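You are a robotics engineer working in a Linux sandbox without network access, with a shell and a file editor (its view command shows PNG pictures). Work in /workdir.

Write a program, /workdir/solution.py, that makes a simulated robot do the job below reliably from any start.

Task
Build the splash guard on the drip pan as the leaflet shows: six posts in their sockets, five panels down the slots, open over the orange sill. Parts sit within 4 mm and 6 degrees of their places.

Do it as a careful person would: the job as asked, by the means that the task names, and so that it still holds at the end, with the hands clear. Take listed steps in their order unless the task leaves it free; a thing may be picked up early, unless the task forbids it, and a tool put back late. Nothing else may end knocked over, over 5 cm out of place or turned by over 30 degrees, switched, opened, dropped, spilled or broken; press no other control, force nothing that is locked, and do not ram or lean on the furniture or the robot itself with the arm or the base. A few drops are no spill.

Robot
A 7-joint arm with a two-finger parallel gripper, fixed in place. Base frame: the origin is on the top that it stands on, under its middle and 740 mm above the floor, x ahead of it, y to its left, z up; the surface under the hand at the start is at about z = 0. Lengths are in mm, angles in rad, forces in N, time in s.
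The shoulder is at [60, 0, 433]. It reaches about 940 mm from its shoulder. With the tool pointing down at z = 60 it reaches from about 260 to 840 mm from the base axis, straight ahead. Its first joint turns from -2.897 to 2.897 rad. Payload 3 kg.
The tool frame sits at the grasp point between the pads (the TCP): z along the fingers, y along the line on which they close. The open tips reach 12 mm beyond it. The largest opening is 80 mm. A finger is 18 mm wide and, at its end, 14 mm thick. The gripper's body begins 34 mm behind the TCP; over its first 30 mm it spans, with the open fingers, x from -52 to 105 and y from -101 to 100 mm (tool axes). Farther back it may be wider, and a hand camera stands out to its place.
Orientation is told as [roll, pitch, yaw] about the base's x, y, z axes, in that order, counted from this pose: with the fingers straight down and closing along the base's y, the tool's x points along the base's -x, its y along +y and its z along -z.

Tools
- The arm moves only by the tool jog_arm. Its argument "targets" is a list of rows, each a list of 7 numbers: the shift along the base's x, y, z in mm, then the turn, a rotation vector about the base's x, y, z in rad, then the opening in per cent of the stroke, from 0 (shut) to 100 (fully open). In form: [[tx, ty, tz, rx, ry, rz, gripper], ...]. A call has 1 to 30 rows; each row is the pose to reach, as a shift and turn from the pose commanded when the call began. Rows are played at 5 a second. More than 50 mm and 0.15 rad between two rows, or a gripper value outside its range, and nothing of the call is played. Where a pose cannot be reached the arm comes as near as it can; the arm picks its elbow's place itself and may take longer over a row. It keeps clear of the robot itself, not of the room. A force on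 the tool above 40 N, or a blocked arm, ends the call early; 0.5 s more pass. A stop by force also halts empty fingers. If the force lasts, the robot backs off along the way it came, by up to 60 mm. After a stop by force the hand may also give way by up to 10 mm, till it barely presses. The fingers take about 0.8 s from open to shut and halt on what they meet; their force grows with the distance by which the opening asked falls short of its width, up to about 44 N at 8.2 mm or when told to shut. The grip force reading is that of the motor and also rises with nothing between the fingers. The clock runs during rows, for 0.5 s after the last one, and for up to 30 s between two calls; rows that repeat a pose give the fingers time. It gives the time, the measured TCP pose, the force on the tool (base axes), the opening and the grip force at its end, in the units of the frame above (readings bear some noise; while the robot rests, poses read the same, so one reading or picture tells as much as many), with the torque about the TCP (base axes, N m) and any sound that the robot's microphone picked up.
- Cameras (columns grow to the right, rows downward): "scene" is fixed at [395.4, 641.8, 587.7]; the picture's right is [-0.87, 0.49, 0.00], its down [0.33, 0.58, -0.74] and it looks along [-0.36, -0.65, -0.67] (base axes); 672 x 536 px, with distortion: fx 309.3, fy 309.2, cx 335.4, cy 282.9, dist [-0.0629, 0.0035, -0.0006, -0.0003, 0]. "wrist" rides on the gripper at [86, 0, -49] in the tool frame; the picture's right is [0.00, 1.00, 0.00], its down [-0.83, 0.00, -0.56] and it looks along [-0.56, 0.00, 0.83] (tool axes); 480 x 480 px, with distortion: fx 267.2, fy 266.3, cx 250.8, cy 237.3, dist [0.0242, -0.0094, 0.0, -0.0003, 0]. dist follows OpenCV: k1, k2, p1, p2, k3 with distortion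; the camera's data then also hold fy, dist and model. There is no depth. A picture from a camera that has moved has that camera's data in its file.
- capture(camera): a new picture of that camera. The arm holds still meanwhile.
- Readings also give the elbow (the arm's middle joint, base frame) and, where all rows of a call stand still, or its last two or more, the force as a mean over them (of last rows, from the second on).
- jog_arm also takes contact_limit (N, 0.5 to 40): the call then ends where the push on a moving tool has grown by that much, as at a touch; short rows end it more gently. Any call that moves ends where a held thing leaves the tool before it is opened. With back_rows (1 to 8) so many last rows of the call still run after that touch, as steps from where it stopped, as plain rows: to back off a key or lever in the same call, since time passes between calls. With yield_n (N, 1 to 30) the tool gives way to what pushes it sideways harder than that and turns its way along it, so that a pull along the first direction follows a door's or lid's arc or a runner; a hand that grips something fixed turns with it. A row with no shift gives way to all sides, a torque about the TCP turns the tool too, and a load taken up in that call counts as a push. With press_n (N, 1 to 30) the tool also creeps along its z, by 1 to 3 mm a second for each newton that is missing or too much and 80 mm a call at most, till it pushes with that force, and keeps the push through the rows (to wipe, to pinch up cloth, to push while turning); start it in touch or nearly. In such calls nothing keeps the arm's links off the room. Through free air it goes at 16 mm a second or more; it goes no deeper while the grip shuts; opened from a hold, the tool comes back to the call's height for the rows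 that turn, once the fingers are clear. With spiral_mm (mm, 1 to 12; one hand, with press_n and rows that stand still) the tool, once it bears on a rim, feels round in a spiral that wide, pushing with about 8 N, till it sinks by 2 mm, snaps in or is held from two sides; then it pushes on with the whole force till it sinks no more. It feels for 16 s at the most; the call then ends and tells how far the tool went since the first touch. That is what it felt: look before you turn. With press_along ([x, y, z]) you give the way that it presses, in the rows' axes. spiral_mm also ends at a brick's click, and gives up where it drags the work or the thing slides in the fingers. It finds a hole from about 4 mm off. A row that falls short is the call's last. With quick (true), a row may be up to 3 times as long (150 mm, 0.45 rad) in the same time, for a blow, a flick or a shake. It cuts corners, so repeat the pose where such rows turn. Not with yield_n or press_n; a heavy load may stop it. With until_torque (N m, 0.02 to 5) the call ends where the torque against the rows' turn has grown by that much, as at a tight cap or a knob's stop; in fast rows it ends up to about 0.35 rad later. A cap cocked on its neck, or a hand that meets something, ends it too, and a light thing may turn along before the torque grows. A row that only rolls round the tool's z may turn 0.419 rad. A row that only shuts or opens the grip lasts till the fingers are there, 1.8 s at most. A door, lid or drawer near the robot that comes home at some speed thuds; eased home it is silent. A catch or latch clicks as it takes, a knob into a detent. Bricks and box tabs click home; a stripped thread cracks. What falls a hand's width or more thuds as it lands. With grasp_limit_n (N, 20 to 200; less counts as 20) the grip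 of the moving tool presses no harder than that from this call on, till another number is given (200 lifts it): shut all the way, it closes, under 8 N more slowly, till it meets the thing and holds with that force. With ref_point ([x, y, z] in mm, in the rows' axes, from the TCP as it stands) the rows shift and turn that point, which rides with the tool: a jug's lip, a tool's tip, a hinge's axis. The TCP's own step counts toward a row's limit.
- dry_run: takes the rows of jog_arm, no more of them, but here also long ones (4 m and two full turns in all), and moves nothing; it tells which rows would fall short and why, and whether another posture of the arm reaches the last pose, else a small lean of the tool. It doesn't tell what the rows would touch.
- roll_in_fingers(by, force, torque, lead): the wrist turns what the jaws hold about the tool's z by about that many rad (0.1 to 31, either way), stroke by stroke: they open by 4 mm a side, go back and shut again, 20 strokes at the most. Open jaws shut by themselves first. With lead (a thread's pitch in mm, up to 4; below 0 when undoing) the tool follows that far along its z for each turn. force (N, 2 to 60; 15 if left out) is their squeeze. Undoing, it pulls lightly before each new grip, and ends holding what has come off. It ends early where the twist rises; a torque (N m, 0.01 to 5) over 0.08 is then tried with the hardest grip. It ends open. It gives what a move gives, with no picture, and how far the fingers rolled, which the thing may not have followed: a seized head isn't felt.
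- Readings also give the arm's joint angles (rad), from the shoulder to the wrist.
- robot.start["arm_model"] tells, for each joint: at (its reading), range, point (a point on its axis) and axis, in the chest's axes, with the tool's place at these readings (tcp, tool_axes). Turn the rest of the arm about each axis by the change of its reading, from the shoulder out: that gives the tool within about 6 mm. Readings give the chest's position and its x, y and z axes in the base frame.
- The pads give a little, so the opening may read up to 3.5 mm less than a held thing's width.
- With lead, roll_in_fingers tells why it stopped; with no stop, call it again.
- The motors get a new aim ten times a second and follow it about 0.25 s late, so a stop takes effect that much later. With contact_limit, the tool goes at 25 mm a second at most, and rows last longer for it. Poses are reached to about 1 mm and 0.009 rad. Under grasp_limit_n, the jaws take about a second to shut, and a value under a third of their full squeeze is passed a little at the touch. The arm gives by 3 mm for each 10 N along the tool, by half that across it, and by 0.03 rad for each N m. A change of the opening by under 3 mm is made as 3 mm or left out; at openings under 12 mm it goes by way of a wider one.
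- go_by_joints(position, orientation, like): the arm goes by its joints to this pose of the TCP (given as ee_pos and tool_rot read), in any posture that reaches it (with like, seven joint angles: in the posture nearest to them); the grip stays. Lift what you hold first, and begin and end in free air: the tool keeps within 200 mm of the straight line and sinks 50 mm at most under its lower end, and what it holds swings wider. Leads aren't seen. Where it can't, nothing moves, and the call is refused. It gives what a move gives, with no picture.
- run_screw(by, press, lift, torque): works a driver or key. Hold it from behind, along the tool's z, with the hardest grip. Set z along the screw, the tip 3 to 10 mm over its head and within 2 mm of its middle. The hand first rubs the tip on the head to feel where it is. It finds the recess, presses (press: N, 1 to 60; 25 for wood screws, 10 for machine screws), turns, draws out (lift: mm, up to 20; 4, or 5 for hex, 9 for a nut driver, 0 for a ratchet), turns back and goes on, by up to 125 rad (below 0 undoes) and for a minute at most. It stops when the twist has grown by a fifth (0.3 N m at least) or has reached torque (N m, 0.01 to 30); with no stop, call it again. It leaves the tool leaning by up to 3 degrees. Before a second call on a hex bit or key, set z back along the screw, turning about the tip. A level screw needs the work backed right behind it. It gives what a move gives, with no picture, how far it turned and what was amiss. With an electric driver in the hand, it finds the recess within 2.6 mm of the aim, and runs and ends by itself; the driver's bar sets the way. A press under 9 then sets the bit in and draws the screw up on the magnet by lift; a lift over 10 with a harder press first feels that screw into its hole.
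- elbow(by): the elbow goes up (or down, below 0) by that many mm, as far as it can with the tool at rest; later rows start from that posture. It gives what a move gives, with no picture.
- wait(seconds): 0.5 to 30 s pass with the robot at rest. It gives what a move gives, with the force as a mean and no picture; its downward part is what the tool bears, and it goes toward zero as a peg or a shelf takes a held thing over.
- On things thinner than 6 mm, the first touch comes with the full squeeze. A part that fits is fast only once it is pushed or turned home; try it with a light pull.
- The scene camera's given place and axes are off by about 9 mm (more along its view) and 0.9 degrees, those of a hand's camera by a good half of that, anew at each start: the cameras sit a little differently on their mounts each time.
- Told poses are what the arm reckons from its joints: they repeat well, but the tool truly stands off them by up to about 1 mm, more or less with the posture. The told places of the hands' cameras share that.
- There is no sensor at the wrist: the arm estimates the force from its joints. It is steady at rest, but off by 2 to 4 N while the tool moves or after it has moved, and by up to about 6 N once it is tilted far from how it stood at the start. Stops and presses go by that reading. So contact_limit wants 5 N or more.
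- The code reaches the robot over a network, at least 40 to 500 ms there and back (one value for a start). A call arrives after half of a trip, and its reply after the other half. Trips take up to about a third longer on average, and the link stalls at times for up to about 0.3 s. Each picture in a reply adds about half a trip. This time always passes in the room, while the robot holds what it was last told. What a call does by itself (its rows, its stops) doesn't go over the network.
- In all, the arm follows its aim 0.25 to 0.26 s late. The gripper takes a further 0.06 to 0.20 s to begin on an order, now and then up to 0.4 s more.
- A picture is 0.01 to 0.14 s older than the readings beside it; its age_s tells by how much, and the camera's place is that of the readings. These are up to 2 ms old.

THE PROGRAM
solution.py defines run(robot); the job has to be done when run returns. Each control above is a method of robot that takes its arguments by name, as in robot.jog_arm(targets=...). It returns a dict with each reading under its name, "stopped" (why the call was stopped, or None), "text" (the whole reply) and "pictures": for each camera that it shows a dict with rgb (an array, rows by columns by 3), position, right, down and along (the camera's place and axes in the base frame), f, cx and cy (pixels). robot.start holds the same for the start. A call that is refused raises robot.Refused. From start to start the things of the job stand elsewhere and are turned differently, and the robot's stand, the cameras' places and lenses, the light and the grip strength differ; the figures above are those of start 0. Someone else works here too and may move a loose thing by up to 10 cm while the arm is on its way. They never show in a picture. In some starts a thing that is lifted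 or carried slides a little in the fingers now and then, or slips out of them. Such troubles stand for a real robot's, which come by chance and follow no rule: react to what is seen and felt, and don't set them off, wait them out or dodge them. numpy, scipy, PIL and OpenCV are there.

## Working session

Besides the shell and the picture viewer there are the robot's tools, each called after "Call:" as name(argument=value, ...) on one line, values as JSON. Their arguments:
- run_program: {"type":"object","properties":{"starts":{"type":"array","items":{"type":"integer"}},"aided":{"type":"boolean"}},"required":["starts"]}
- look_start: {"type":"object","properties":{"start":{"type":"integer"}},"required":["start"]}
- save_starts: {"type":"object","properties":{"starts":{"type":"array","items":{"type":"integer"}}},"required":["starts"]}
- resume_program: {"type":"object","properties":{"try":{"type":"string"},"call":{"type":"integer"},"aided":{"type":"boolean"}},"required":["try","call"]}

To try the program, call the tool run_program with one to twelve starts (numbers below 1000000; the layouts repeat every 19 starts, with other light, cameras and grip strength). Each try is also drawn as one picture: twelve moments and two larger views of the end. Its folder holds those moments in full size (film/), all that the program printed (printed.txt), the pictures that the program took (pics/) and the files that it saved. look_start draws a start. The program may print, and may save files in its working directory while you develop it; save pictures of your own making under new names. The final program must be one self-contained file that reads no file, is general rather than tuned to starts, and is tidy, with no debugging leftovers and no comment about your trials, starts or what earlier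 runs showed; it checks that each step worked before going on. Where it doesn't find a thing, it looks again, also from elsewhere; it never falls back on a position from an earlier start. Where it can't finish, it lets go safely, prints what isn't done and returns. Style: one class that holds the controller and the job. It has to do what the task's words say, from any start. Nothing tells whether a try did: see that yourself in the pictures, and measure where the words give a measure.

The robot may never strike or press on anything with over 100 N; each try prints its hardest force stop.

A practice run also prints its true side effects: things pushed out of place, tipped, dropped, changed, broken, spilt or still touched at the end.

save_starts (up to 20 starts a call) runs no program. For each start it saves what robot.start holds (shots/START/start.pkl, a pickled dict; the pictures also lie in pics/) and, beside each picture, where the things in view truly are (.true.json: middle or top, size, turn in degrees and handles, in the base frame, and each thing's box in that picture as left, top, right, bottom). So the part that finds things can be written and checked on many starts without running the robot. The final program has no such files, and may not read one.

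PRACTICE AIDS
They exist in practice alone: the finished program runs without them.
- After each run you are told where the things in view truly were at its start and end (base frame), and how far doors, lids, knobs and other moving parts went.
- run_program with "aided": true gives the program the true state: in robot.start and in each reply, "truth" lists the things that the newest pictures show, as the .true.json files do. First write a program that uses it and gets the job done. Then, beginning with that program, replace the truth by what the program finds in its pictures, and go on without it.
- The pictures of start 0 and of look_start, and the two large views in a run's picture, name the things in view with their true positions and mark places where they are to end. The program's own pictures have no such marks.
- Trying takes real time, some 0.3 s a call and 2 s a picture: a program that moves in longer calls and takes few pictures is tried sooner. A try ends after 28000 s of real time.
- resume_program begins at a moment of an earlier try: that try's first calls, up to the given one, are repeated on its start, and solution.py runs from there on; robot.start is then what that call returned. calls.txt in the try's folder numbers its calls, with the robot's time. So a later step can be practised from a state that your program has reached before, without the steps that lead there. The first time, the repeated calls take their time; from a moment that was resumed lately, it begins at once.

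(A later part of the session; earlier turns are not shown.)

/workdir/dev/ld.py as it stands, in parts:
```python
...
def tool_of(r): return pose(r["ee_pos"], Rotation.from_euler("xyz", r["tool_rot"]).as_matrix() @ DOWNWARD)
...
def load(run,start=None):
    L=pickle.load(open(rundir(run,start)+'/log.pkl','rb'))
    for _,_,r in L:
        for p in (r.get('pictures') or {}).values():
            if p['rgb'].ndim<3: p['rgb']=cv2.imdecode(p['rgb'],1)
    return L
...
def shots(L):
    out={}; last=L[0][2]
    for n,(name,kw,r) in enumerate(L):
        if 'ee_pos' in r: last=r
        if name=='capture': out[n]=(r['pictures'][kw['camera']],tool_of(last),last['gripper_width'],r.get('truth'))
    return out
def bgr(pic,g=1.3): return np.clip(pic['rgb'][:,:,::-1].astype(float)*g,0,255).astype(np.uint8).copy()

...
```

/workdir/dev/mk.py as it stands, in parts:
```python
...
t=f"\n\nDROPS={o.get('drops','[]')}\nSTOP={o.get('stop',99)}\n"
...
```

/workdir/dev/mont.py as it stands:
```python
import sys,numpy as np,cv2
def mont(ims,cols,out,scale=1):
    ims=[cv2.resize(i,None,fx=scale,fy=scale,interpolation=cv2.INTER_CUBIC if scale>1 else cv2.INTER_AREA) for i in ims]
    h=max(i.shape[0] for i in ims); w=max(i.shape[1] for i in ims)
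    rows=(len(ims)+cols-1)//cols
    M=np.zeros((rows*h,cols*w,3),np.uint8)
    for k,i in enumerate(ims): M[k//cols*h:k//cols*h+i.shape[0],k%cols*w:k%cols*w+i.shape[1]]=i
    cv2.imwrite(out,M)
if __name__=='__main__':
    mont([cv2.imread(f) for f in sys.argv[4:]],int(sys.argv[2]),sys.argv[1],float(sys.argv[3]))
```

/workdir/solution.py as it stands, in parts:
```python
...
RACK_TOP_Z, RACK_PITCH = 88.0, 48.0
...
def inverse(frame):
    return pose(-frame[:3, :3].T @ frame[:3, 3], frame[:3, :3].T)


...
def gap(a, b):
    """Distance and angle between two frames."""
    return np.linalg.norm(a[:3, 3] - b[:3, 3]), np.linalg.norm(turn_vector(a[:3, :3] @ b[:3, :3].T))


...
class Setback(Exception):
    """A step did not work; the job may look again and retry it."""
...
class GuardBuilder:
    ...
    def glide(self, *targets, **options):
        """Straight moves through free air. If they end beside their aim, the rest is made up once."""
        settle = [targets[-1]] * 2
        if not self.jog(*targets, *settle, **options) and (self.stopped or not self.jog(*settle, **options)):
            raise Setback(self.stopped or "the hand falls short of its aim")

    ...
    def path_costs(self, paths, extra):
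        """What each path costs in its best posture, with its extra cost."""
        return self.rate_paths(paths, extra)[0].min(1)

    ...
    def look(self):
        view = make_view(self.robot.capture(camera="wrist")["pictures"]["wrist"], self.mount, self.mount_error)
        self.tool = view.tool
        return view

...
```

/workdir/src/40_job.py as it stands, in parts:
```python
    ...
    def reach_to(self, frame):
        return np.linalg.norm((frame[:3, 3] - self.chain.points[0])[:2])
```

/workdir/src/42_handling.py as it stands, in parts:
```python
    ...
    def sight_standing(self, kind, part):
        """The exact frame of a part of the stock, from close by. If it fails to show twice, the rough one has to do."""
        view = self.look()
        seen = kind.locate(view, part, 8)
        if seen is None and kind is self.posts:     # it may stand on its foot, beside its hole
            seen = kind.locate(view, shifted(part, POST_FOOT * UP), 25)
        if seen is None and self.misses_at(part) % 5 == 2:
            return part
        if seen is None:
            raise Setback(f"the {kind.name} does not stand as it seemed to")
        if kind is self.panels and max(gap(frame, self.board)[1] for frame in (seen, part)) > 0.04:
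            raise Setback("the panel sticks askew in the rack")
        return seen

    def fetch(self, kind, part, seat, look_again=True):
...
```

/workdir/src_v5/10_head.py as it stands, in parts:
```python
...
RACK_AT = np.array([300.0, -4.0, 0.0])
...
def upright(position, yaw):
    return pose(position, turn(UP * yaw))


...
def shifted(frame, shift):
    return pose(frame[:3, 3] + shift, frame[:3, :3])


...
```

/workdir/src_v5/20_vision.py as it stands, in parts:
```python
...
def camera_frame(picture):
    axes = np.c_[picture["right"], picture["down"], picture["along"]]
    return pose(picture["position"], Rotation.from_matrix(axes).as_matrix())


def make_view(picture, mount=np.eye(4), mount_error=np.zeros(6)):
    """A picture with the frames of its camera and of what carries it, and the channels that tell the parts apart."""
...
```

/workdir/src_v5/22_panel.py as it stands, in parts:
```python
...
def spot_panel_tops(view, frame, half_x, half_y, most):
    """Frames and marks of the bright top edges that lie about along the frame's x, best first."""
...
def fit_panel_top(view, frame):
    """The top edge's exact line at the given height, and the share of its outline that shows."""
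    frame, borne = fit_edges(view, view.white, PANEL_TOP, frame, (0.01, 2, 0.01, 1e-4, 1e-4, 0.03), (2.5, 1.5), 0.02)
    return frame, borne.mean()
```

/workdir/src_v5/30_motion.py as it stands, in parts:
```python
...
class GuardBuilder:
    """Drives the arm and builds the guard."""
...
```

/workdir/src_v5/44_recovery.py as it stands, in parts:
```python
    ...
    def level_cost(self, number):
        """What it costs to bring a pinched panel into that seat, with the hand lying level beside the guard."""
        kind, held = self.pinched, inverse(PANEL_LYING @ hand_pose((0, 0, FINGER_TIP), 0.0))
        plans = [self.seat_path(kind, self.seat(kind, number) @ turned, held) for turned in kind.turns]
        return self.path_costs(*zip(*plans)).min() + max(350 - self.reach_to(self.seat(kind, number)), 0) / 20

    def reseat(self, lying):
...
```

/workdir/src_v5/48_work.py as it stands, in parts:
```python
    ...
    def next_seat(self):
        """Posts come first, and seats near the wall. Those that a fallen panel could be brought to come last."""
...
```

```bash
cd /workdir && sed -n 45,297p src/30_motion.py; sed -n 320,356p src/30_motion.py
```

```text
    def rows_to(self, targets, step):
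        """Poses that lead from the present aim through the targets in straight lines."""
        poses, start = [], self.aim
        for target in targets:
            distance, angle = gap(start, target)
            count = max(1, math.ceil(max(distance / step, angle / 0.12)))
            poses += [between(start, target, share) for share in np.arange(1, count + 1) / count]
            start = target
        return poses

    def as_rows(self, poses):
        return [np.r_[frame[:3, 3] - self.aim[:3, 3], turn_vector(frame[:3, :3] @ self.aim[:3, :3].T),
                      100 * self.opening / STROKE].tolist() for frame in poses]

    def shelf_room(self, joints):
        centres, radii = arm_spheres(*forward(self.chain, joints)[1:])
        return (box_distance(apply(inverse(self.board), centres), FIXTURES) - radii).min(1)

    def mind_elbow(self, poses):
        """Swings the elbow aside first if the way through these poses would bring it too near to the shelf."""
        swivels = np.linspace(-0.5, 0.5, 11)
        postures = [self.joints + np.outer(swivels, (1, 0, -1, 0, 0, 0, 0))]
        for frame in [self.tool] + poses[::-2][::-1]:
            postures.append(solve_joints(self.chain, frame[None], postures[-1], 3)[0])
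        rooms = np.array([self.shelf_room(joints) for joints in postures[1:]])
        heights = forward(self.chain, postures[1])[1][:, 3, 2]
        now, best = len(swivels) // 2, (np.minimum(rooms.min(0), 22) - 10 * np.abs(swivels)).argmax()
        if rooms[:, now].min() > 8:
            return
        if rooms[:, best].min() < min(rooms[0, now] - 1, 0):
            raise Setback("the elbow would touch the shelf")
        if best != now and abs(np.sign(np.diff(heights)).sum()) == len(swivels) - 1:
            self.note(self.robot.elbow(by=float(heights[best] - heights[now])))
        elif best != now:
            self.swing(self.aim, postures[1][best])

    def jog(self, *targets, step=35.0, **options):
        """Straight moves; tells whether they ran to their end."""
        poses = self.rows_to(targets, step)
        for first in range(0, len(poses), 30):
            batch = poses[first:first + 30]
            if self.board is not None:
                self.mind_elbow(batch)
            self.note(self.robot.jog_arm(targets=self.as_rows(batch), **options))
            distance, angle = gap(self.tool, batch[-1])
            if self.stopped or distance > (6 if options else 3) + GIVE * np.linalg.norm(self.force) or angle > 0.04:
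                self.aim = self.tool
                return False
            self.aim = batch[-1]
        return True

    def glide(self, *targets, **options):
        """Straight moves through free air. If they end beside their aim, the rest is made up once."""
        settle = [targets[-1]] * 2
        if not self.jog(*targets, *settle, **options) and (self.stopped or not self.jog(*settle, **options)):
            raise Setback(self.stopped or "the hand falls short of its aim")

    def bear_down(self, *targets, **options):
        """Moves while pressing on what lies below; the arm's aim ends as much deeper as it gives."""
        self.jog(self.aim, self.aim, *targets, step=4, press_n=9, press_along=[0, 0, -1], **options)
        self.aim = shifted(self.tool, -2.5 * UP)

    def can_jog(self, *targets):
        return not self.robot.dry_run(targets=self.as_rows(targets)).get("would fall short")

    def set_opening(self, opening):
        self.opening = opening
        self.note(self.robot.jog_arm(targets=self.as_rows([self.aim] * 2)))

    def open_wide(self):
        """Opens the fingers to their very end, in two steps: one long stroke may leave them just short of it."""
        for opening in (0, STROKE / 2, STROKE):
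            self.set_opening(opening)

    def arm_clearances(self, places, axes):
        """Distances of the arm's spheres from the workplace.

        Till the board is found, the wall may stand in any direction; while it is in doubt, it may also be nearer.
        """
        centres, radii = arm_spheres(places, axes)
        if self.board is None:
            reach = np.linalg.norm((centres - self.chain.points[0])[..., :2], axis=-1)
            local = np.stack([0 * reach, reach - 270, centres[..., 2]], -1)
            return np.minimum(box_distance(local, FIXTURES), centres[..., 2] - self.CLEAR_Z) - radii
        local = apply(inverse(self.board), centres)
        guard = apply(inverse(self.board), self.pan[:3, 3]) + GUARD_BOX
        stores = [kind.store for kind in (self.posts, self.panels) if kind.stock != [] and self.empty_seats(kind)]
        boxes = np.vstack([FIXTURES, BENCH, LEAFLET_STEPS, [guard] + stores])
        return np.hstack([box_distance(local + (0, doubt, 0), boxes) - radii for doubt in {0.0, self.board_doubt}])

    def own_clearance(self, tools, places, axes):
        """By how much the arm exceeds the distance that the robot keeps from its own body and stand."""
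        hand = tools @ np.array([(0, 60, -70, 1), (0, -60, -70, 1), (0, 0, -70, 1), (*CAMERA_AT, 1), (0, 0, 0, 1)]).T
        offsets = hand[:, :3] - self.chain.points[0, :, None]
        column = np.linalg.norm(offsets[:, :2], axis=1) - (141, 141, 141, 120, 120) - 6 * (hand[:, 2] < 160)
        shoulder = np.linalg.norm(offsets, axis=1) - (210, 210, 210, 190, 260)
        wrist = places[:, 4] - places[:, 0]
        left = np.linalg.norm(wrist + np.array([0, -65, 0, 0, 0, 60, 0]) @ axes, axis=1) - 168
        right = np.linalg.norm(wrist + np.array([0, 107, 10, 0, -16, 80, 0]) @ axes, axis=1) - 101
        mast = np.linalg.norm(arm_spheres(places, axes)[0][..., :2] - MAST_AT, axis=2) - 112
        low = np.abs(tools[:, :3] @ np.array([(0, 85, -45, 1), (0, -85, -45, 1), (95, 0, -40, 1)]).T)
        stand = (low - np.array([[150], [192], [118]])).max(1)
        return np.minimum.reduce([column.min(1), shoulder.min(1), left, 2 * right, mast.min(1), 4 * stand.min(1)])

    def rate_paths(self, paths, extra):
        """For each straight path into free air: the costs of a spread of postures, and their joints at its end."""
        extra = np.broadcast_to(extra, len(paths))
        open_paths = np.isfinite(extra) | (np.arange(len(paths)) == 0)
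        costs, joints = self.rate_postures(np.array(paths)[open_paths])
        rows = np.cumsum(open_paths) - 1
        return costs[rows] + extra[:, None], joints[rows]

    def rate_postures(self, paths):
        seeds = np.array([np.vstack([seed_joints(self.chain, path[0]), self.joints]) for path in paths])
        joints, cost = seeds.reshape(-1, 7), 0.0
        for k in range(paths.shape[1]):
            previous = joints
            joints, miss = solve_joints(self.chain, np.repeat(paths[:, k], seeds.shape[1], 0), joints, 5 if k else 22)
            tools, places, axes = forward(self.chain, joints)
            room, own_room = self.arm_clearances(places, axes).min(1), self.own_clearance(tools, places, axes)
            margin = np.minimum(joints - self.chain.low, self.chain.high - joints).min(1)
            here = (np.maximum(60 - room, 0) / 20) ** 2 + (np.maximum(0.3 - margin, 0) / 0.12) ** 2
            here += (np.maximum(1.0 - joints[:, 3], 0) / 0.2) ** 2
            here += (np.maximum(620 - places[:, 3, 2], 0) / 150) ** 2 + np.abs(joints[:, 4]) / 2
            here += (np.maximum(22 - own_room, 0) / 10) ** 2
            if k:
                here += (np.abs(joints - previous).max(1) / 0.35) ** 2
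            bad = (miss > 1.5) | (room < 15) | (margin < 0.03) | (own_room < 0)
            cost = np.maximum(cost, np.where(bad, np.inf, here))
        cost = cost + 0.35 * np.abs(joints - self.joints).max(1) + 0.1 * np.abs(joints - self.joints).sum(1)
        return cost.reshape(seeds.shape[:2]), joints.reshape(seeds.shape)

    def swing_faults(self, starts, ends):
        """For moves by the joints: by how many mm each comes too near to something, and the room at its end.

        Where room is short at either end of a move, it has to grow steadily from there till it suffices.
        """
        shares = np.linspace(0, 1, 15)[:, None, None]
        tools, places, axes = forward(self.chain, (starts + shares * (ends - starts)).reshape(-1, 7))
        hull = np.vstack([[(x, y, z) for x in (-32, 32) for y in (-102, 102) for z in (-34, -110)],
                          [(105, 0, -34), (0, 54, 12), (0, -54, 12)]]
                         + ([apply(self.held.frame, self.held.kind.corners)] if self.held else []))
        points = np.einsum("nij,kj->nki", tools[:, :3, :3], hull) + tools[:, None, :3, 3]
        rooms = [*self.arm_clearances(places, axes).T - 15, self.own_clearance(tools, places, axes),
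                 points[..., 2].min(1) - self.CLEAR_Z]
        if self.board is not None:
            local = apply(inverse(self.board), points)
            beside = np.maximum(np.abs(local[..., 0]) - LEAFLET[-1, 0], local[..., 2] - LEAFLET[-1, 2])
            ahead = 0.88 * (np.interp(local[..., 2], LEAFLET[[0, -1], 2], LEAFLET[[0, -1], 1]) - local[..., 1])
            rooms += [np.maximum(beside, ahead).min(1) - 15, box_distance(local, FIXTURES).min(1) - 25]
        rooms = np.stack(rooms).reshape(len(rooms), len(shares), -1)
        places = tools[:, :3, 3].reshape(len(shares), -1, 3)
        sag = np.minimum(places[0, :, 2], places[-1, :, 2]) - places[..., 2].min(0) - 35
        stray = np.linalg.norm(places - places[0] - shares * (places[-1] - places[0]), axis=2).max(0) - 160
        gained = np.minimum(np.maximum.accumulate(rooms, 1), np.maximum.accumulate(rooms[:, ::-1], 1)[:, ::-1])
        faults = np.maximum.reduce([(np.minimum(gained, 0) - rooms).max((0, 1)) - 2, sag, stray, np.zeros_like(sag)])
        return faults, rooms[:, -1].min(0)

    def halfway_postures(self, start, end, count):
        """Postures scattered between two others, most with the hand on a raised arc round the column."""
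        shares, wildness = self.random.uniform(0.25, 0.75, (count, 1)), np.linspace(0.05, 1, count)[:, None]
        seeds = start + shares * (end - start)
        seeds += wildness * self.random.normal(0, (0.6, 0.4, 0.6, 0.4, 0.6, 0.4, 0.3), (count, 7))
        first, last = forward(self.chain, np.array([start, end]))[0]
        column = self.chain.points[0] * (1, 1, 0)
        polar = [(math.atan2(y, x), math.hypot(x, y), z) for x, y, z in (first[:3, 3] - column, last[:3, 3] - column)]
        scatter = wildness * self.random.uniform((-0.3, -130, -20), (0.3, 130, 160), (count, 3))
        bearing, radius, height = ((1 - shares) * polar[0] + shares * polar[1] + scatter).T
        targets = forward(self.chain, seeds)[0]
        pointing = (1 - shares) * first[:3, 2] + shares * last[:3, 2]
        targets[:, :3, :3] = turn(turn_between(targets[:, :3, 2], pointing)) @ targets[:, :3, :3]
        targets[:, :3, 3] = column + radius[:, None] * heading(bearing) + height[:, None] * UP
        postures = solve_joints(self.chain, targets, seeds, 6)[0]
        postures[::4] = seeds[::4]
        return np.clip(postures, self.chain.low + (0.15, 0.4, 0.15, 0.5, 0.15, 0.1, 0.1),
                       self.chain.high - (0.15, 0.4, 0.15, 0.1, 0.15, 1.3, 0.1))

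    def route(self, start, end, depth=3):
        """Postures that lead clear of everything from one posture to another, or None."""
        if self.swing_faults(start[None], end[None])[0][0] == 0:
            return [end]
        if depth == 0:
            return None
        vias = self.halfway_postures(start, end, 300)
        lean = 1 + forward(self.chain, vias)[0][:, 2, 2]
        first, room = self.swing_faults(np.broadcast_to(start, vias.shape), vias)
        second, _ = self.swing_faults(vias, np.broadcast_to(end, vias.shape))
        length = np.linalg.norm(vias - start, axis=1) + np.linalg.norm(vias - end, axis=1) + 3 * lean
        risk = (first + second) / 10 + 3 * (first + second > 0) + np.maximum(40 - room, 0) / 40
        cost = np.where(room > 8, length + risk, np.inf)
        for k in np.argsort(cost)[:2]:
            outward = np.isfinite(cost[k]) and self.route(start, vias[k], depth - 1)
            onward = outward and self.route(vias[k], end, depth - 1)
            if onward:
                return outward + onward
        return None

    def tool_at(self, joints):
        return forward(self.chain, joints[None])[0][0]

    def back_off(self):
        """Ends a move that was stopped: goes a little way back towards where it began."""
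        reason, origin, self.aim = self.stopped, self.aim, self.tool
        self.jog(between(self.tool, origin, min(1, 60 / (gap(self.tool, origin)[0] + 1))))
        raise Setback(reason)

    def swing(self, target, joints, splits=3):
        """One move by the joints, made in halves if it is long or refused; tells whether it got to that posture."""
        if np.abs(joints - self.joints)[:6].max() < 1.3:
            angles = Rotation.from_matrix(target[:3, :3] @ DOWNWARD).as_euler("xyz")
            try:
                self.note(self.robot.go_by_joints(position=target[:3, 3].tolist(), orientation=angles.tolist(),
                                                  like=joints.tolist()))
            except self.robot.Refused:
                splits -= 1
            else:
                if self.stopped:
                    self.back_off()
                self.aim = target
                return np.abs(joints - self.joints).max() < 0.35
        halfway = (self.joints + joints) / 2
        return splits > 0 and self.swing(self.tool_at(halfway), halfway, splits) and self.swing(target, joints, splits)

    def travel(self, target, joints):
        """Goes through free air to the target, in the posture given; tells whether it got there."""
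        for _ in range(3):
            postures = self.route(self.joints, joints)
            if postures and all(self.swing(self.tool_at(via), via) for via in postures[:-1]):
                return self.swing(target, joints)
        return False

    def path_costs(self, paths, extra):
        """What each path costs in its best posture, with its extra cost."""
        return self.rate_paths(paths, extra)[0].min(1)

    def travel_to_best(self, paths, extra=0.0):
        """Goes to the free end of the cheapest path and tells which one that is."""
        costs, joints = self.rate_paths(paths, extra)
        for _ in range(10):
            k, seed = np.unravel_index(costs.argmin(), costs.shape)
            if not np.isfinite(costs[k, seed]):
                break
            if self.travel(paths[k][-1], joints[k, seed]) and (len(paths[k]) == 1 or self.can_jog(*paths[k][-2::-1])):
                return k
            costs[k] += np.where(np.abs(joints[k] - joints[k, seed]).max(1) < 0.6, np.inf, 2.0)
        raise OutOfReach("no posture of the arm gets there")

    def seat(self, kind, number):
        return self.pan @ kind.seats[number]

    def empty_seats(self, kind):
        return [number for number in range(len(kind.seats)) if number not in kind.placed]

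    def crowding(self, tools, without=None, opening=28.0):
        """A cost for how near the hand comes to things in each of these poses."""
        points, boxes = self.obstacles(without), np.vstack([HAND_BOXES, [finger_box(opening)]])
        room = np.array([min(box_distance(apply(inverse(tool), points), boxes).min(),
                             self.ground_room(tool, HAND_POINTS),
                             box_distance(apply(inverse(self.board) @ tool, HAND_POINTS), FIXTURES[-1:]).min() - 25)
                         for tool in tools])
        return np.where(room < 3, np.inf, (np.maximum(18 - room, 0) / 8) ** 2)

    def rise(self, kind, part, tool):
        """How far the hand has to lift the part to be above everything on the board."""
        return self.CLEAR_Z + 8 - np.vstack([apply(tool, HAND_POINTS), apply(part, kind.corners)])[:, 2].min()

    def lift_path(self, kind, part, grasp):
        """Poses from a grip that draw the part out and lift it into free air, clear of the robot's column."""
        tool = part @ grasp
        free = shifted(tool, 30 * (part[:3, 2] if part[2, 2] > 0.6 else UP))
        offset = (tool[:3, 3] - self.chain.points[0]) * (1, 1, 0)
        away = offset * max(300 / np.linalg.norm(offset) - 1, 0)
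        rise = self.rise(kind, part, tool) - (free[2, 3] - tool[2, 3])
        return [tool, free] + [shifted(free, share * (away + UP * rise)) for share in (0.4, 0.7, 1.0)]

    def seat_path(self, kind, seat, held):
        """Poses from the seat up: to just over its mouth, to where the camera sees it, into free air; and a cost.

        Where the hand has no room at the seat itself, the path begins as much higher as the part may drop.
        """
        tool = seat @ inverse(held)
        costs = self.crowding([shifted(tool, UP * drop) for drop in kind.drops], seat) + np.sqrt(kind.drops)
        outward = seat[:3, 1] * np.sign(seat[:3, 1] @ (seat[:3, 3] - self.chain.points[0]))
        aside = kind.step_aside * outward - kind.step_back * tool[:3, 2] * (1, 1, 0)
        return [shifted(tool, UP * kind.drops[costs.argmin()]), shifted(tool, UP * (kind.entry + 7)),
                shifted(tool, aside + UP * kind.hover),
                shifted(tool, aside + UP * max(118, self.rise(kind, seat, tool)))], costs.min()

    # ------------------------------------------------------------ looking
```

```bash
cd /workdir && grep -E "^  #3(19|2[0-9]|3[0-9]) " runs/092_start1054/printed.txt | cut -c1-290
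```

```text
  #319 capture {'camera': 'wrist'}
  #320 go_ t=957.1 p=[509.6, 21.6, 234.1] F=[1.2, -1.4, 0.3] w=79.1 q=[0.87, 0.14, -0.8, 2.53, 0.26, 0.56, 0.6] dq=0.02 
  #321 go_ t=959.3 p=[418.9, 166.6, 322.8] F=[0.8, -0.6, 0.3] w=79.1 q=[0.44, -0.29, -0.0, 2.7, -0.0, 0.74, 0.5] dq=0.01 
  #322 capture {'camera': 'wrist'}
  #323 go_ t=961.8 p=[331.7, 87.0, 228.8] F=[3.9, 0.9, 0.3] w=79.1 q=[0.81, -0.01, -0.04, 2.82, -0.99, 1.14, 1.08] dq=0.05 
  #324 go_ t=963.9 p=[366.4, 170.4, 237.5] F=[1.7, 1.4, 0.9] w=79.1 q=[1.23, 0.28, -0.13, 2.95, -1.97, 1.57, 1.65] dq=0.04 
  #325 dry_run would fall short: row 3 (row 3: the arm would meet the robot's body; short by 28.0 mm and 0.0 rad; no clear posture reaches the last pose from here; it does with the tool turned by [0.017, 0.192, -0.192] rad about the base axes)
  #326 go_ t=967.0 p=[364.4, 166.0, 231.4] F=[0.7, 2.6, 0.3] w=79.1 q=[1.46, 0.31, -0.33, 2.94, -1.94, 1.5, 0.11] dq=0.07 
  #327 go_ t=968.9 p=[364.7, 165.8, 232.6] F=[1.6, 2.7, -0.9] w=79.1 q=[1.6, 0.33, -0.45, 2.94, -1.92, 1.46, -0.65] dq=0.05 
  #328 go_ t=970.9 p=[366.5, 167.7, 238.8] F=[1.5, 1.9, 1.0] w=79.1 q=[1.17, 0.27, -0.08, 2.96, -1.98, 1.59, -1.48] dq=0.02 
  #329 dry_run would fall short: row 3 (row 3: the arm would meet the robot's body; short by 31.0 mm and 0.0 rad; no clear posture reaches the last pose from here; it does with the tool turned by [0.017, 0.262, 0.0] rad about the base axes)
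  #330 go_ t=974.0 p=[365.4, 166.9, 235.0] F=[1.1, 1.5, 0.6] w=79.1 q=[0.86, 0.29, 0.2, 2.96, -2.02, 1.66, 0.05] dq=0.01 
  #331 go_ t=976.9 p=[366.7, 170.2, 238.1] F=[1.1, 3.2, 0.5] w=79.1 q=[0.6, 0.29, 0.44, 2.96, -2.05, 1.71, 1.58] dq=0.03 
  #332 dry_run would fall short: row 3 (row 3: the arm would meet the robot's body; short by 30.0 mm and 0.0 rad; no clear posture reaches the last pose from here; it does with the tool turned by [0.017, 0.192, -0.192] rad about the base axes)
  #333 go_ t=979.0 p=[367.2, 260.1, 280.6] F=[1.7, 1.7, 1.1] w=79.1 q=[1.22, 0.16, -0.01, 2.81, -1.86, 1.52, 1.49] dq=0.05 
  #334 go_ t=980.3 p=[360.8, 213.9, 241.8] F=[0.0, 1.5, 0.0] w=79.1 q=[1.49, 0.26, -0.3, 2.87, -1.88, 1.45, 1.6] dq=0.05 
  #335 go_ t=981.5 p=[362.1, 190.7, 234.2] F=[0.6, 3.2, 0.6] w=79.1 q=[1.62, 0.3, -0.45, 2.9, -1.89, 1.43, 1.66] dq=0.06 
  #336 go_ t=984.8 p=[464.4, 171.8, 271.9] F=[2.6, 1.3, -0.1] w=79.1 q=[0.85, 0.2, -0.02, 2.7, -1.86, 1.42, -0.04] dq=0.03 
  #337 go_ t=987.6 p=[366.4, 167.5, 238.6] F=[0.6, 1.1, 0.0] w=79.1 q=[0.42, 0.33, 0.58, 2.97, -2.09, 1.78, -1.56] dq=0.04 
  #338 dry_run would fall short: row 3 (row 3: the arm would meet the robot's body; short by 31.0 mm and 0.0 rad; no clear posture reaches the last pose from here; it does with the tool turned by [0.017, 0.262, 0.0] rad about the base axes)
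  #339 jog t=988.5 p=[366.4, 167.7, 238.6] F=[0.8, 2.4, 0.7] w=79.1 q=[0.42, 0.32, 0.58, 2.97, -2.09, 1.78, -1.57] 
```

```bash
cd /workdir && cat > dev/t_lv.py <<'E'
import pickle,json,glob
exec(''.join(open(f).read() for f in sorted(glob.glob('/workdir/src/*.py'))))
np.set_printoptions(suppress=True,precision=1,linewidth=200)
class R:
    class Refused(Exception): pass
for s in range(19):
    r=R(); r.start=pickle.load(open(f'shots/{s}/start.pkl','rb')); T={}
    for f in glob.glob(f'shots/{s}/pics/*.true.json'):
        j=json.load(open(f)); j=j if isinstance(j,list) else j.get('things',j)
        for x in j: T[x['name']]=x
    if 'splash guard kit board' not in T: print(s,'no board'); continue
    B,P=T['splash guard kit board'],T['hexagonal drip pan']
    b=GuardBuilder(r); b.board=upright((*B['centre'][:2],0),np.radians(B['yaw'])); b.board_doubt=0; b.pan=upright((*P['centre'][:2],32),np.radians(P['yaw']+300))
    b.posts.placed.update(range(6)); b.posts.stock=[]; b.panels.stock=[]
    out=[]
    for n in range(5):
        b.panels.placed.clear(); b.panels.placed.update(set(range(5))-{n})
        seat=b.seat(b.panels,n); o=(seat[:3,3]-b.pan[:3,3])*(1,1,0); o/=np.linalg.norm(o)
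        out.append(f'{n}:{b.level_cost(n):5.1f} r{b.reach_to(seat):.0f} w{b.reach_to(shifted(seat,230*o)):3.0f}')
    b.panels.placed.clear(); order=[]
    for _ in range(5):
        n=b.next_seat()[1]; order.append(n); b.panels.placed.add(n)
    print(f'{s:2d}',' | '.join(out),order)
E
python3 dev/t_lv.py; echo $((1054%19))
```

```text
 0 0:  inf r535 w764 | 1: 12.4 r499 w689 | 2: 11.0 r390 w432 | 3:  inf r303 w 89 | 4: 11.5 r359 w342 [0, 3, 1, 4, 2]
 1 0:  inf r463 w691 | 1: 11.2 r435 w635 | 2: 11.7 r332 w409 | 3:  inf r235 w 73 | 4: 13.8 r284 w282 [0, 3, 4, 2, 1]
 2 0:  inf r349 w507 | 1:  inf r419 w645 | 2: 10.9 r401 w611 | 3: 12.7 r305 w414 | 4:  inf r199 w112 [1, 0, 4, 3, 2]
 3 0:  inf r466 w516 | 1:  inf r571 w767 | 2:  inf r596 w822 | 3: 11.7 r525 w663 | 4: 11.3 r408 w341 [1, 0, 2, 3, 4]
4 no board
 5 0: 11.9 r330 w432 | 1:  inf r224 w113 | 2: 17.1 r255 w238 | 3:  inf r372 w523 | 4:  inf r443 w669 [3, 4, 1, 2, 0]
 6 0:  inf r505 w734 | 1: 10.8 r447 w613 | 2: 11.9 r331 w329 | 3:  inf r273 w 62 | 4: 11.9 r360 w409 [0, 3, 2, 4, 1]
 7 0:  inf r505 w735 | 1: 12.0 r463 w648 | 2: 10.9 r352 w389 | 3:  inf r271 w 47 | 4: 11.8 r338 w350 [0, 3, 1, 4, 2]
 8 0:  inf r409 w437 | 1:  inf r520 w705 | 2:  inf r559 w789 | 3: 12.4 r502 w665 | 4: 11.3 r386 w369 [1, 0, 2, 3, 4]
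9 no board
10 0:  inf r405 w532 | 1:  inf r487 w708 | 2: 12.8 r481 w695 | 3: 10.8 r389 w496 | 4:  inf r279 w166 [1, 0, 4, 2, 3]
11 0: 15.8 r360 w134 | 1: 12.1 r440 w455 | 2:  inf r552 w733 | 3:  inf r593 w823 | 4: 12.7 r536 w698 [2, 3, 0, 4, 1]
12 0:  inf r555 w785 | 1: 13.1 r515 w699 | 2: 11.1 r404 w431 | 3:  inf r323 w 99 | 4: 11.5 r383 w370 [0, 3, 1, 4, 2]
13 0:  inf r580 w810 | 1: 12.2 r527 w694 | 2: 11.0 r412 w402 | 3:  inf r346 w118 | 4:  inf r422 w433 [4, 0, 3, 1, 2]
14 0:  inf r339 w451 | 1:  inf r431 w644 | 2: 11.7 r442 w665 | 3: 11.1 r365 w507 | 4: 17.6 r248 w214 [1, 0, 4, 2, 3]
15 0: 12.3 r506 w655 | 1: 11.4 r390 w343 | 2: 15.9 r344 w138 | 3:  inf r436 w481 | 4:  inf r543 w736 [4, 3, 2, 0, 1]
16 0: 11.4 r448 w570 | 1: 12.2 r333 w243 | 2:  inf r319 w181 | 3:  inf r427 w521 | 4:  inf r522 w733 [4, 3, 2, 1, 0]
17 0:  inf r409 w413 | 1:  inf r523 w697 | 2:  inf r571 w801 | 3: 13.1 r521 w694 | 4: 11.0 r407 w408 [1, 0, 2, 3, 4]
18 0: 11.1 r445 w455 | 1:  inf r367 w140 | 2: 11.3 r430 w409 | 3:  inf r545 w708 | 4:  inf r600 w830 [3, 4, 1, 2, 0]
9
```

```bash
cd /workdir && python3 - <<'E'
f='src/42_handling.py'; t=open(f).read()
a="""        if kind is self.panels and max(gap(frame, self.board)[1] for frame in (seen, part)) > 0.04:
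            raise Setback("the panel sticks askew in the rack")
        return seen
"""
b='''        if kind is self.panels and (gap(seen, part)[1] > 0.05 or self.is_askew(seen)):
            raise Setback("the panel sticks askew in the rack")
        return seen

    def is_askew(self, panel):
        """Whether the panel under the hand misses a slot of the rack.

        Once a part has left the fingers, a second view from aside also has to show the top edge at its due height.
        """
        is_turned = gap(panel, self.board)[1] > 0.04
        if is_turned or self.lost_at is None:
            return is_turned
        above, inward = self.aim, -1 if (inverse(self.board) @ panel)[1, 3] > RACK_PITCH / 2 else 1
        self.glide(shifted(above, inward * RACK_PITCH * self.board[:3, 1]))
        aside = locate_panel(self.look(), panel, 8)
        self.glide(above)
        return aside is None or np.dot(gap(aside, panel), (1, 60)) > 3.5
'''
assert a in t; t=t.replace(a,b)
open(f,'w').write(t)
f='src/44_recovery.py'; t=open(f).read()
a="""        return self.path_costs(*zip(*plans)).min() + max(350 - self.reach_to(self.seat(kind, number)), 0) / 20
"""
b="""        wrist = shifted(self.pan, 3 * (self.seat(kind, number) - self.pan)[:3, 3])
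        return self.path_costs(*zip(*plans)).min() + max(350 - self.reach_to(wrist), 0) / 25
"""
assert a in t; t=t.replace(a,b)
open(f,'w').write(t)
E
python3 dev/wrap.py; python3 dev/t_lv.py | sed 's/ r[0-9]* w *[0-9]*//g'
cat > dev/x_ask.py <<'E'
_lp=locate_panel
def locate_panel(view,frame,half):
    import sys
    r=_lp(view,frame,half)
    if 'is_askew' in (sys._getframe(1).f_code.co_name,sys._getframe(2).f_code.co_name): print('ASIDE',r is not None and np.round(np.array(gap(r,frame))*(1,60),2))
    return r
_ini=GuardBuilder.__init__
def _i2(s,r): _ini(s,r); s.lost_at=np.array([380.,-190,100]) if RESUME else None
GuardBuilder.__init__=_i2
E
python3 dev/mk.py extra=dev/x_ask.py "resume=((529,84,-135),(485,162,-153.5),[2.2073,2.3704,5.0038,-0.0022,0.002,-0.0045],[0,1,2,3,4,5],[])" && sed -i 's/is_turned = gap(panel, self.board)\[1\] > 0.04/is_turned = False/' solution.py && grep -c "is_turned = False" solution.py
```

```text
 0 0:  inf | 1: 12.4 | 2: 11.0 | 3:  inf | 4: 11.8 [0, 3, 1, 4, 2]
 1 0:  inf | 1: 11.2 | 2: 10.8 | 3:  inf | 4: 13.1 [0, 3, 4, 1, 2]
 2 0:  inf | 1:  inf | 2: 10.9 | 3: 10.5 | 4:  inf [1, 0, 4, 2, 3]
 3 0:  inf | 1:  inf | 2:  inf | 3: 11.7 | 4: 11.7 [1, 0, 2, 3, 4]
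4 no board
 5 0: 10.8 | 1:  inf | 2: 16.7 | 3:  inf | 4:  inf [3, 4, 1, 2, 0]
 6 0:  inf | 1: 10.8 | 2: 11.8 | 3:  inf | 4: 11.9 [0, 3, 4, 2, 1]
 7 0:  inf | 1: 12.0 | 2: 10.9 | 3:  inf | 4: 11.2 [0, 3, 1, 4, 2]
 8 0:  inf | 1:  inf | 2:  inf | 3: 12.4 | 4: 11.3 [1, 0, 2, 3, 4]
9 no board
10 0:  inf | 1:  inf | 2: 12.8 | 3: 10.8 | 4:  inf [1, 0, 4, 2, 3]
11 0: 24.6 | 1: 12.1 | 2:  inf | 3:  inf | 4: 12.7 [2, 3, 0, 4, 1]
12 0:  inf | 1: 13.1 | 2: 11.1 | 3:  inf | 4: 11.5 [0, 3, 1, 4, 2]
13 0:  inf | 1: 12.2 | 2: 11.0 | 3:  inf | 4:  inf [4, 0, 3, 1, 2]
14 0:  inf | 1:  inf | 2: 11.7 | 3: 11.1 | 4: 17.9 [1, 0, 4, 2, 3]
15 0: 12.3 | 1: 11.6 | 2: 24.2 | 3:  inf | 4:  inf [4, 3, 2, 0, 1]
16 0: 11.4 | 1: 15.6 | 2:  inf | 3:  inf | 4:  inf [4, 3, 2, 1, 0]
17 0:  inf | 1:  inf | 2:  inf | 3: 13.1 | 4: 11.0 [1, 0, 2, 3, 4]
18 0: 11.1 | 1:  inf | 2: 11.3 | 3:  inf | 4:  inf [3, 4, 1, 2, 0]
DROPS=[]
STOP=99
RESUME=((529,84,-135),(485,162,-153.5),[2.2073,2.3704,5.0038,-0.0022,0.002,-0.0045],[0,1,2,3,4,5],[])
1
```

Call:
resume_program(try="087_start1054", call=159, aided=true)

```text
start 1054: the program ran to its end; ended at 611 s after 215 calls; force stops 0; side effects: none; picture: runs/093_start1054/film.png
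truly, at the start (base frame, mm): hexagonal drip pan middle [484.0, 162.0, 27.0], turned -154.0 degrees; slotted corner post middle [755.0, 380.0, 60.0], turned -135.0 degrees; slotted corner post middle [709.0, 334.0, 60.0], turned -110.0 degrees; slotted corner post middle [663.0, 288.0, 60.0], turned -85.0 degrees; slotted corner post middle [819.0, 317.0, 60.0], turned -60.0 degrees; slotted corner post middle [773.0, 271.0, 60.0], turned -35.0 degrees; slotted corner post middle [727.0, 225.0, 60.0], turned -10.0 degrees; guard panel middle [246.0, -58.0, 48.0], turned -135.0 degrees; guard panel middle [280.0, -92.0, 48.0], turned -135.0 degrees; guard panel middle [314.0, -126.0, 48.0], turned -135.0 degrees; guard panel middle [348.0, -160.0, 48.0], turned -135.0 degrees; guard panel middle [382.0, -194.0, 48.0], turned -135.0 degrees; splash guard kit board middle [529.0, 83.0, 14.0], turned -135.0 degrees
truly, at the end (base frame, mm): hexagonal drip pan middle [484.0, 161.0, 27.0], turned -154.0 degrees; slotted corner post middle [493.0, 296.0, 66.0], turned -154.0 degrees; slotted corner post middle [606.0, 221.0, 66.0], turned -94.0 degrees; slotted corner post middle [597.0, 86.0, 66.0], turned -154.0 degrees; slotted corner post middle [372.0, 236.0, 66.0], turned 146.0 degrees; slotted corner post middle [363.0, 102.0, 66.0], turned -154.0 degrees; slotted corner post middle [476.0, 26.0, 66.0], turned -94.0 degrees; guard panel middle [368.0, 169.0, 72.0], turned -94.0 degrees; guard panel middle [419.0, 64.0, 72.0], turned -34.0 degrees; guard panel middle [602.0, 153.0, 72.0], turned -94.0 degrees; guard panel middle [537.0, 56.0, 72.0], turned -154.0 degrees; guard panel middle [550.0, 259.0, 72.0], turned 146.0 degrees; splash guard kit board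 middle [529.0, 83.0, 14.0], turned -135.0 degrees; splash guard leaflet middle [718.0, -106.0, 133.0], turned -135.0 degrees
```

```bash
cd /workdir && cat src/*.py > solution.py; grep -v "^  #" $(ls -d runs/09*_start1054 | tail -1)/printed.txt | grep -v -E "^(find_pan|inspect|sight_corners|fit_held)" | cut -c1-190
```

```text
survey_rack@6 [[312.0, 89.0], [301.2, 44.2], [301.3, -3.8], [300.5, -51.8], [300.5, -99.8]]
ASIDE [3.41 3.64]
Setback: the panel sticks askew in the rack.
survey_rack@19 [[312.0, 88.5], [301.2, 43.9], [301.2, -4.3], [301.2, -52.2], [299.7, -100.3]]
ASIDE [0.12 0.03]
insert@37 proud -0.1
install@40 == panel 2
ASIDE [3.19 3.57]
Setback: the panel sticks askew in the rack.
survey_rack@53 [[312.0, 88.7], [301.2, -4.1], [301.3, -52.1], [300.5, -100.1]]
ASIDE [0.13 0.1 ]
insert@71 proud 0.1
install@74 == panel 3
ASIDE [0.06 0.04]
insert@92 proud -0.6
install@95 == panel 1
ASIDE False
Setback: the panel sticks askew in the rack.
survey_rack@107 [[312.8, 88.8], [301.2, -99.8]]
ASIDE [3.23 3.69]
Setback: the panel sticks askew in the rack.
survey_rack@120 [[312.0, 89.0], [300.5, -99.5]]
ASIDE False
Setback: the panel sticks askew in the rack.
survey_rack@132 [[312.0, 88.6], [301.2, -100.0]]
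search_fallen@138 n=3 ([374.1, -196.1, 61.7], [-89.0, -11.2, 47.9]) mark 0.78 truth ([375.0, -197.0, 60.0], 12, -131.0)
search_fallen@144 n=3 ([374.5, -196.4, 61.6], [-89.5, -11.8, 48.6]) mark 0.87 truth ([375.0, -197.0, 60.0], 12, -131.0)
insert@166 proud -0.4
install@169 == panel 4
survey_rack@171 [[300.5, -100.1]]
search_fallen@177 n=3 ([291.7, -122.4, 23.0], [2.4, -1.3, 135.8]) mark 0.38 truth []
search_fallen@185 n=3 ([244.6, -56.5, 53.7], [-85.3, 0.7, 45.5]) mark 0.54 truth []
search_fallen@191 n=3 ([247.4, -57.6, 54.6], [89.6, 1.3, 45.4]) mark 0.68 truth []
insert@210 proud 0.3
install@213 == panel 0
The splash guard is built.
cpu 81
                                                                                                                                                                                              
```

```bash
cd /workdir && grep -B6 "ASIDE False" runs/093_start1054/printed.txt | cut -c1-120 | head -8; cat > /tmp/t.py <<'E'
exec(open('/workdir/dev/ld.py').read())
L=load(93,1054); 
s=pickle.load(open(f'/workdir/shots/1054/start.pkl','rb')); mount=inverse(tool_of(s))@camera_frame(s['pictures']['wrist'])
err=np.array([2.2073,2.3704,5.0038,-0.0022,0.002,-0.0045])
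S=shots(L); ns=[n for n in S if 95<n<104]; print(ns)
f=upright((246,-58,88),np.radians(-135)); ims=[]
for n in ns[:2]:
    v=make_view(S[n][0],mount,err); print(n,[(t[:2,3],round(float(m),2),fit_panel_top(v,t)[1]) for t,m in spot_panel_tops(v,f,1,8,1)]); ims.append(bgr(S[n][0]))
cv2.imwrite('/tmp/a.png',np.hstack(ims))
E
python3 /tmp/t.py
```

```text
  #96 go_ t=386.3 p=[351.0, -73.9, 206.8] F=[1.2, -0.5, 0.6] w=21.9 q=[1.8, 0.51, -1.74, 2.94, 1.09, 0.57, -1.75] dq=0.0
  #97 dry_run every row is in reach
  #98 jog t=387.8 p=[351.1, -73.8, 206.8] F=[1.3, -0.8, 0.7] w=26.0 q=[1.8, 0.51, -1.74, 2.94, 1.09, 0.57, -1.75] 
  #99 capture {'camera': 'wrist'}
  #100 jog t=389.4 p=[384.9, -107.9, 206.9] F=[1.8, 0.6, 0.3] w=26.0 q=[1.51, 0.44, -1.6, 2.83, 0.97, 0.54, -1.77] 
  #101 capture {'camera': 'wrist'}
ASIDE False
--
[99, 101]
99 [(array([246.35, -56.94]), 0.73, np.float64(0.8333333333333334))]
101 []
```

View /tmp/a.png

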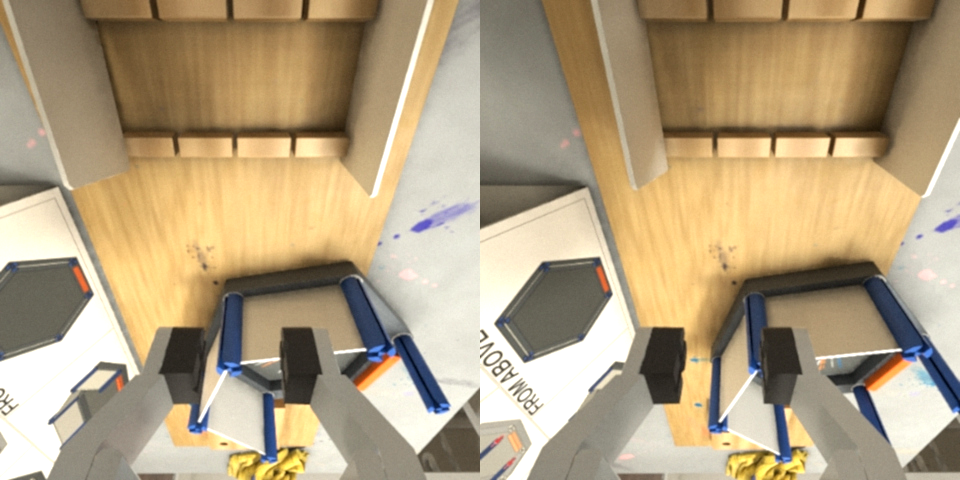

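```bash
cd /workdir && python3 - <<'E'
f='src/42_handling.py'; t=open(f).read()
a='''        above, inward = self.aim, -1 if (inverse(self.board) @ panel)[1, 3] > RACK_PITCH / 2 else 1
        self.glide(shifted(above, inward * RACK_PITCH * self.board[:3, 1]))
'''
b='''        above = self.aim
        hand_y, panel_y = ((inverse(self.board) @ frame)[1, 3] for frame in (above, panel))
        towards_y = panel_y if abs(panel_y - hand_y) > 30 else RACK_AT[1]
        self.glide(shifted(above, math.copysign(45, towards_y - hand_y) * self.board[:3, 1]))
'''
assert a in t; t=t.replace(a,b).replace("(1, 60)) > 3.5","(1, 60)) > 3")
open(f,'w').write(t)
E
python3 dev/wrap.py
sed -i 's/^def _i2.*/def _i2(s,r): _ini(s,r)/' dev/x_ask.py
cat >> dev/x_ask.py <<'E'
_ask=GuardBuilder.is_askew
def is_askew(s,p):
    keep=s.lost_at; s.lost_at=p[:3,3]
    try: return _ask(s,p)
    finally: s.lost_at=keep; print('TURNED',round(gap(p,s.board)[1],3))
GuardBuilder.is_askew=is_askew
E
python3 dev/mk.py extra=dev/x_ask.py
```

```text
DROPS=[]
STOP=99
RESUME=None
```

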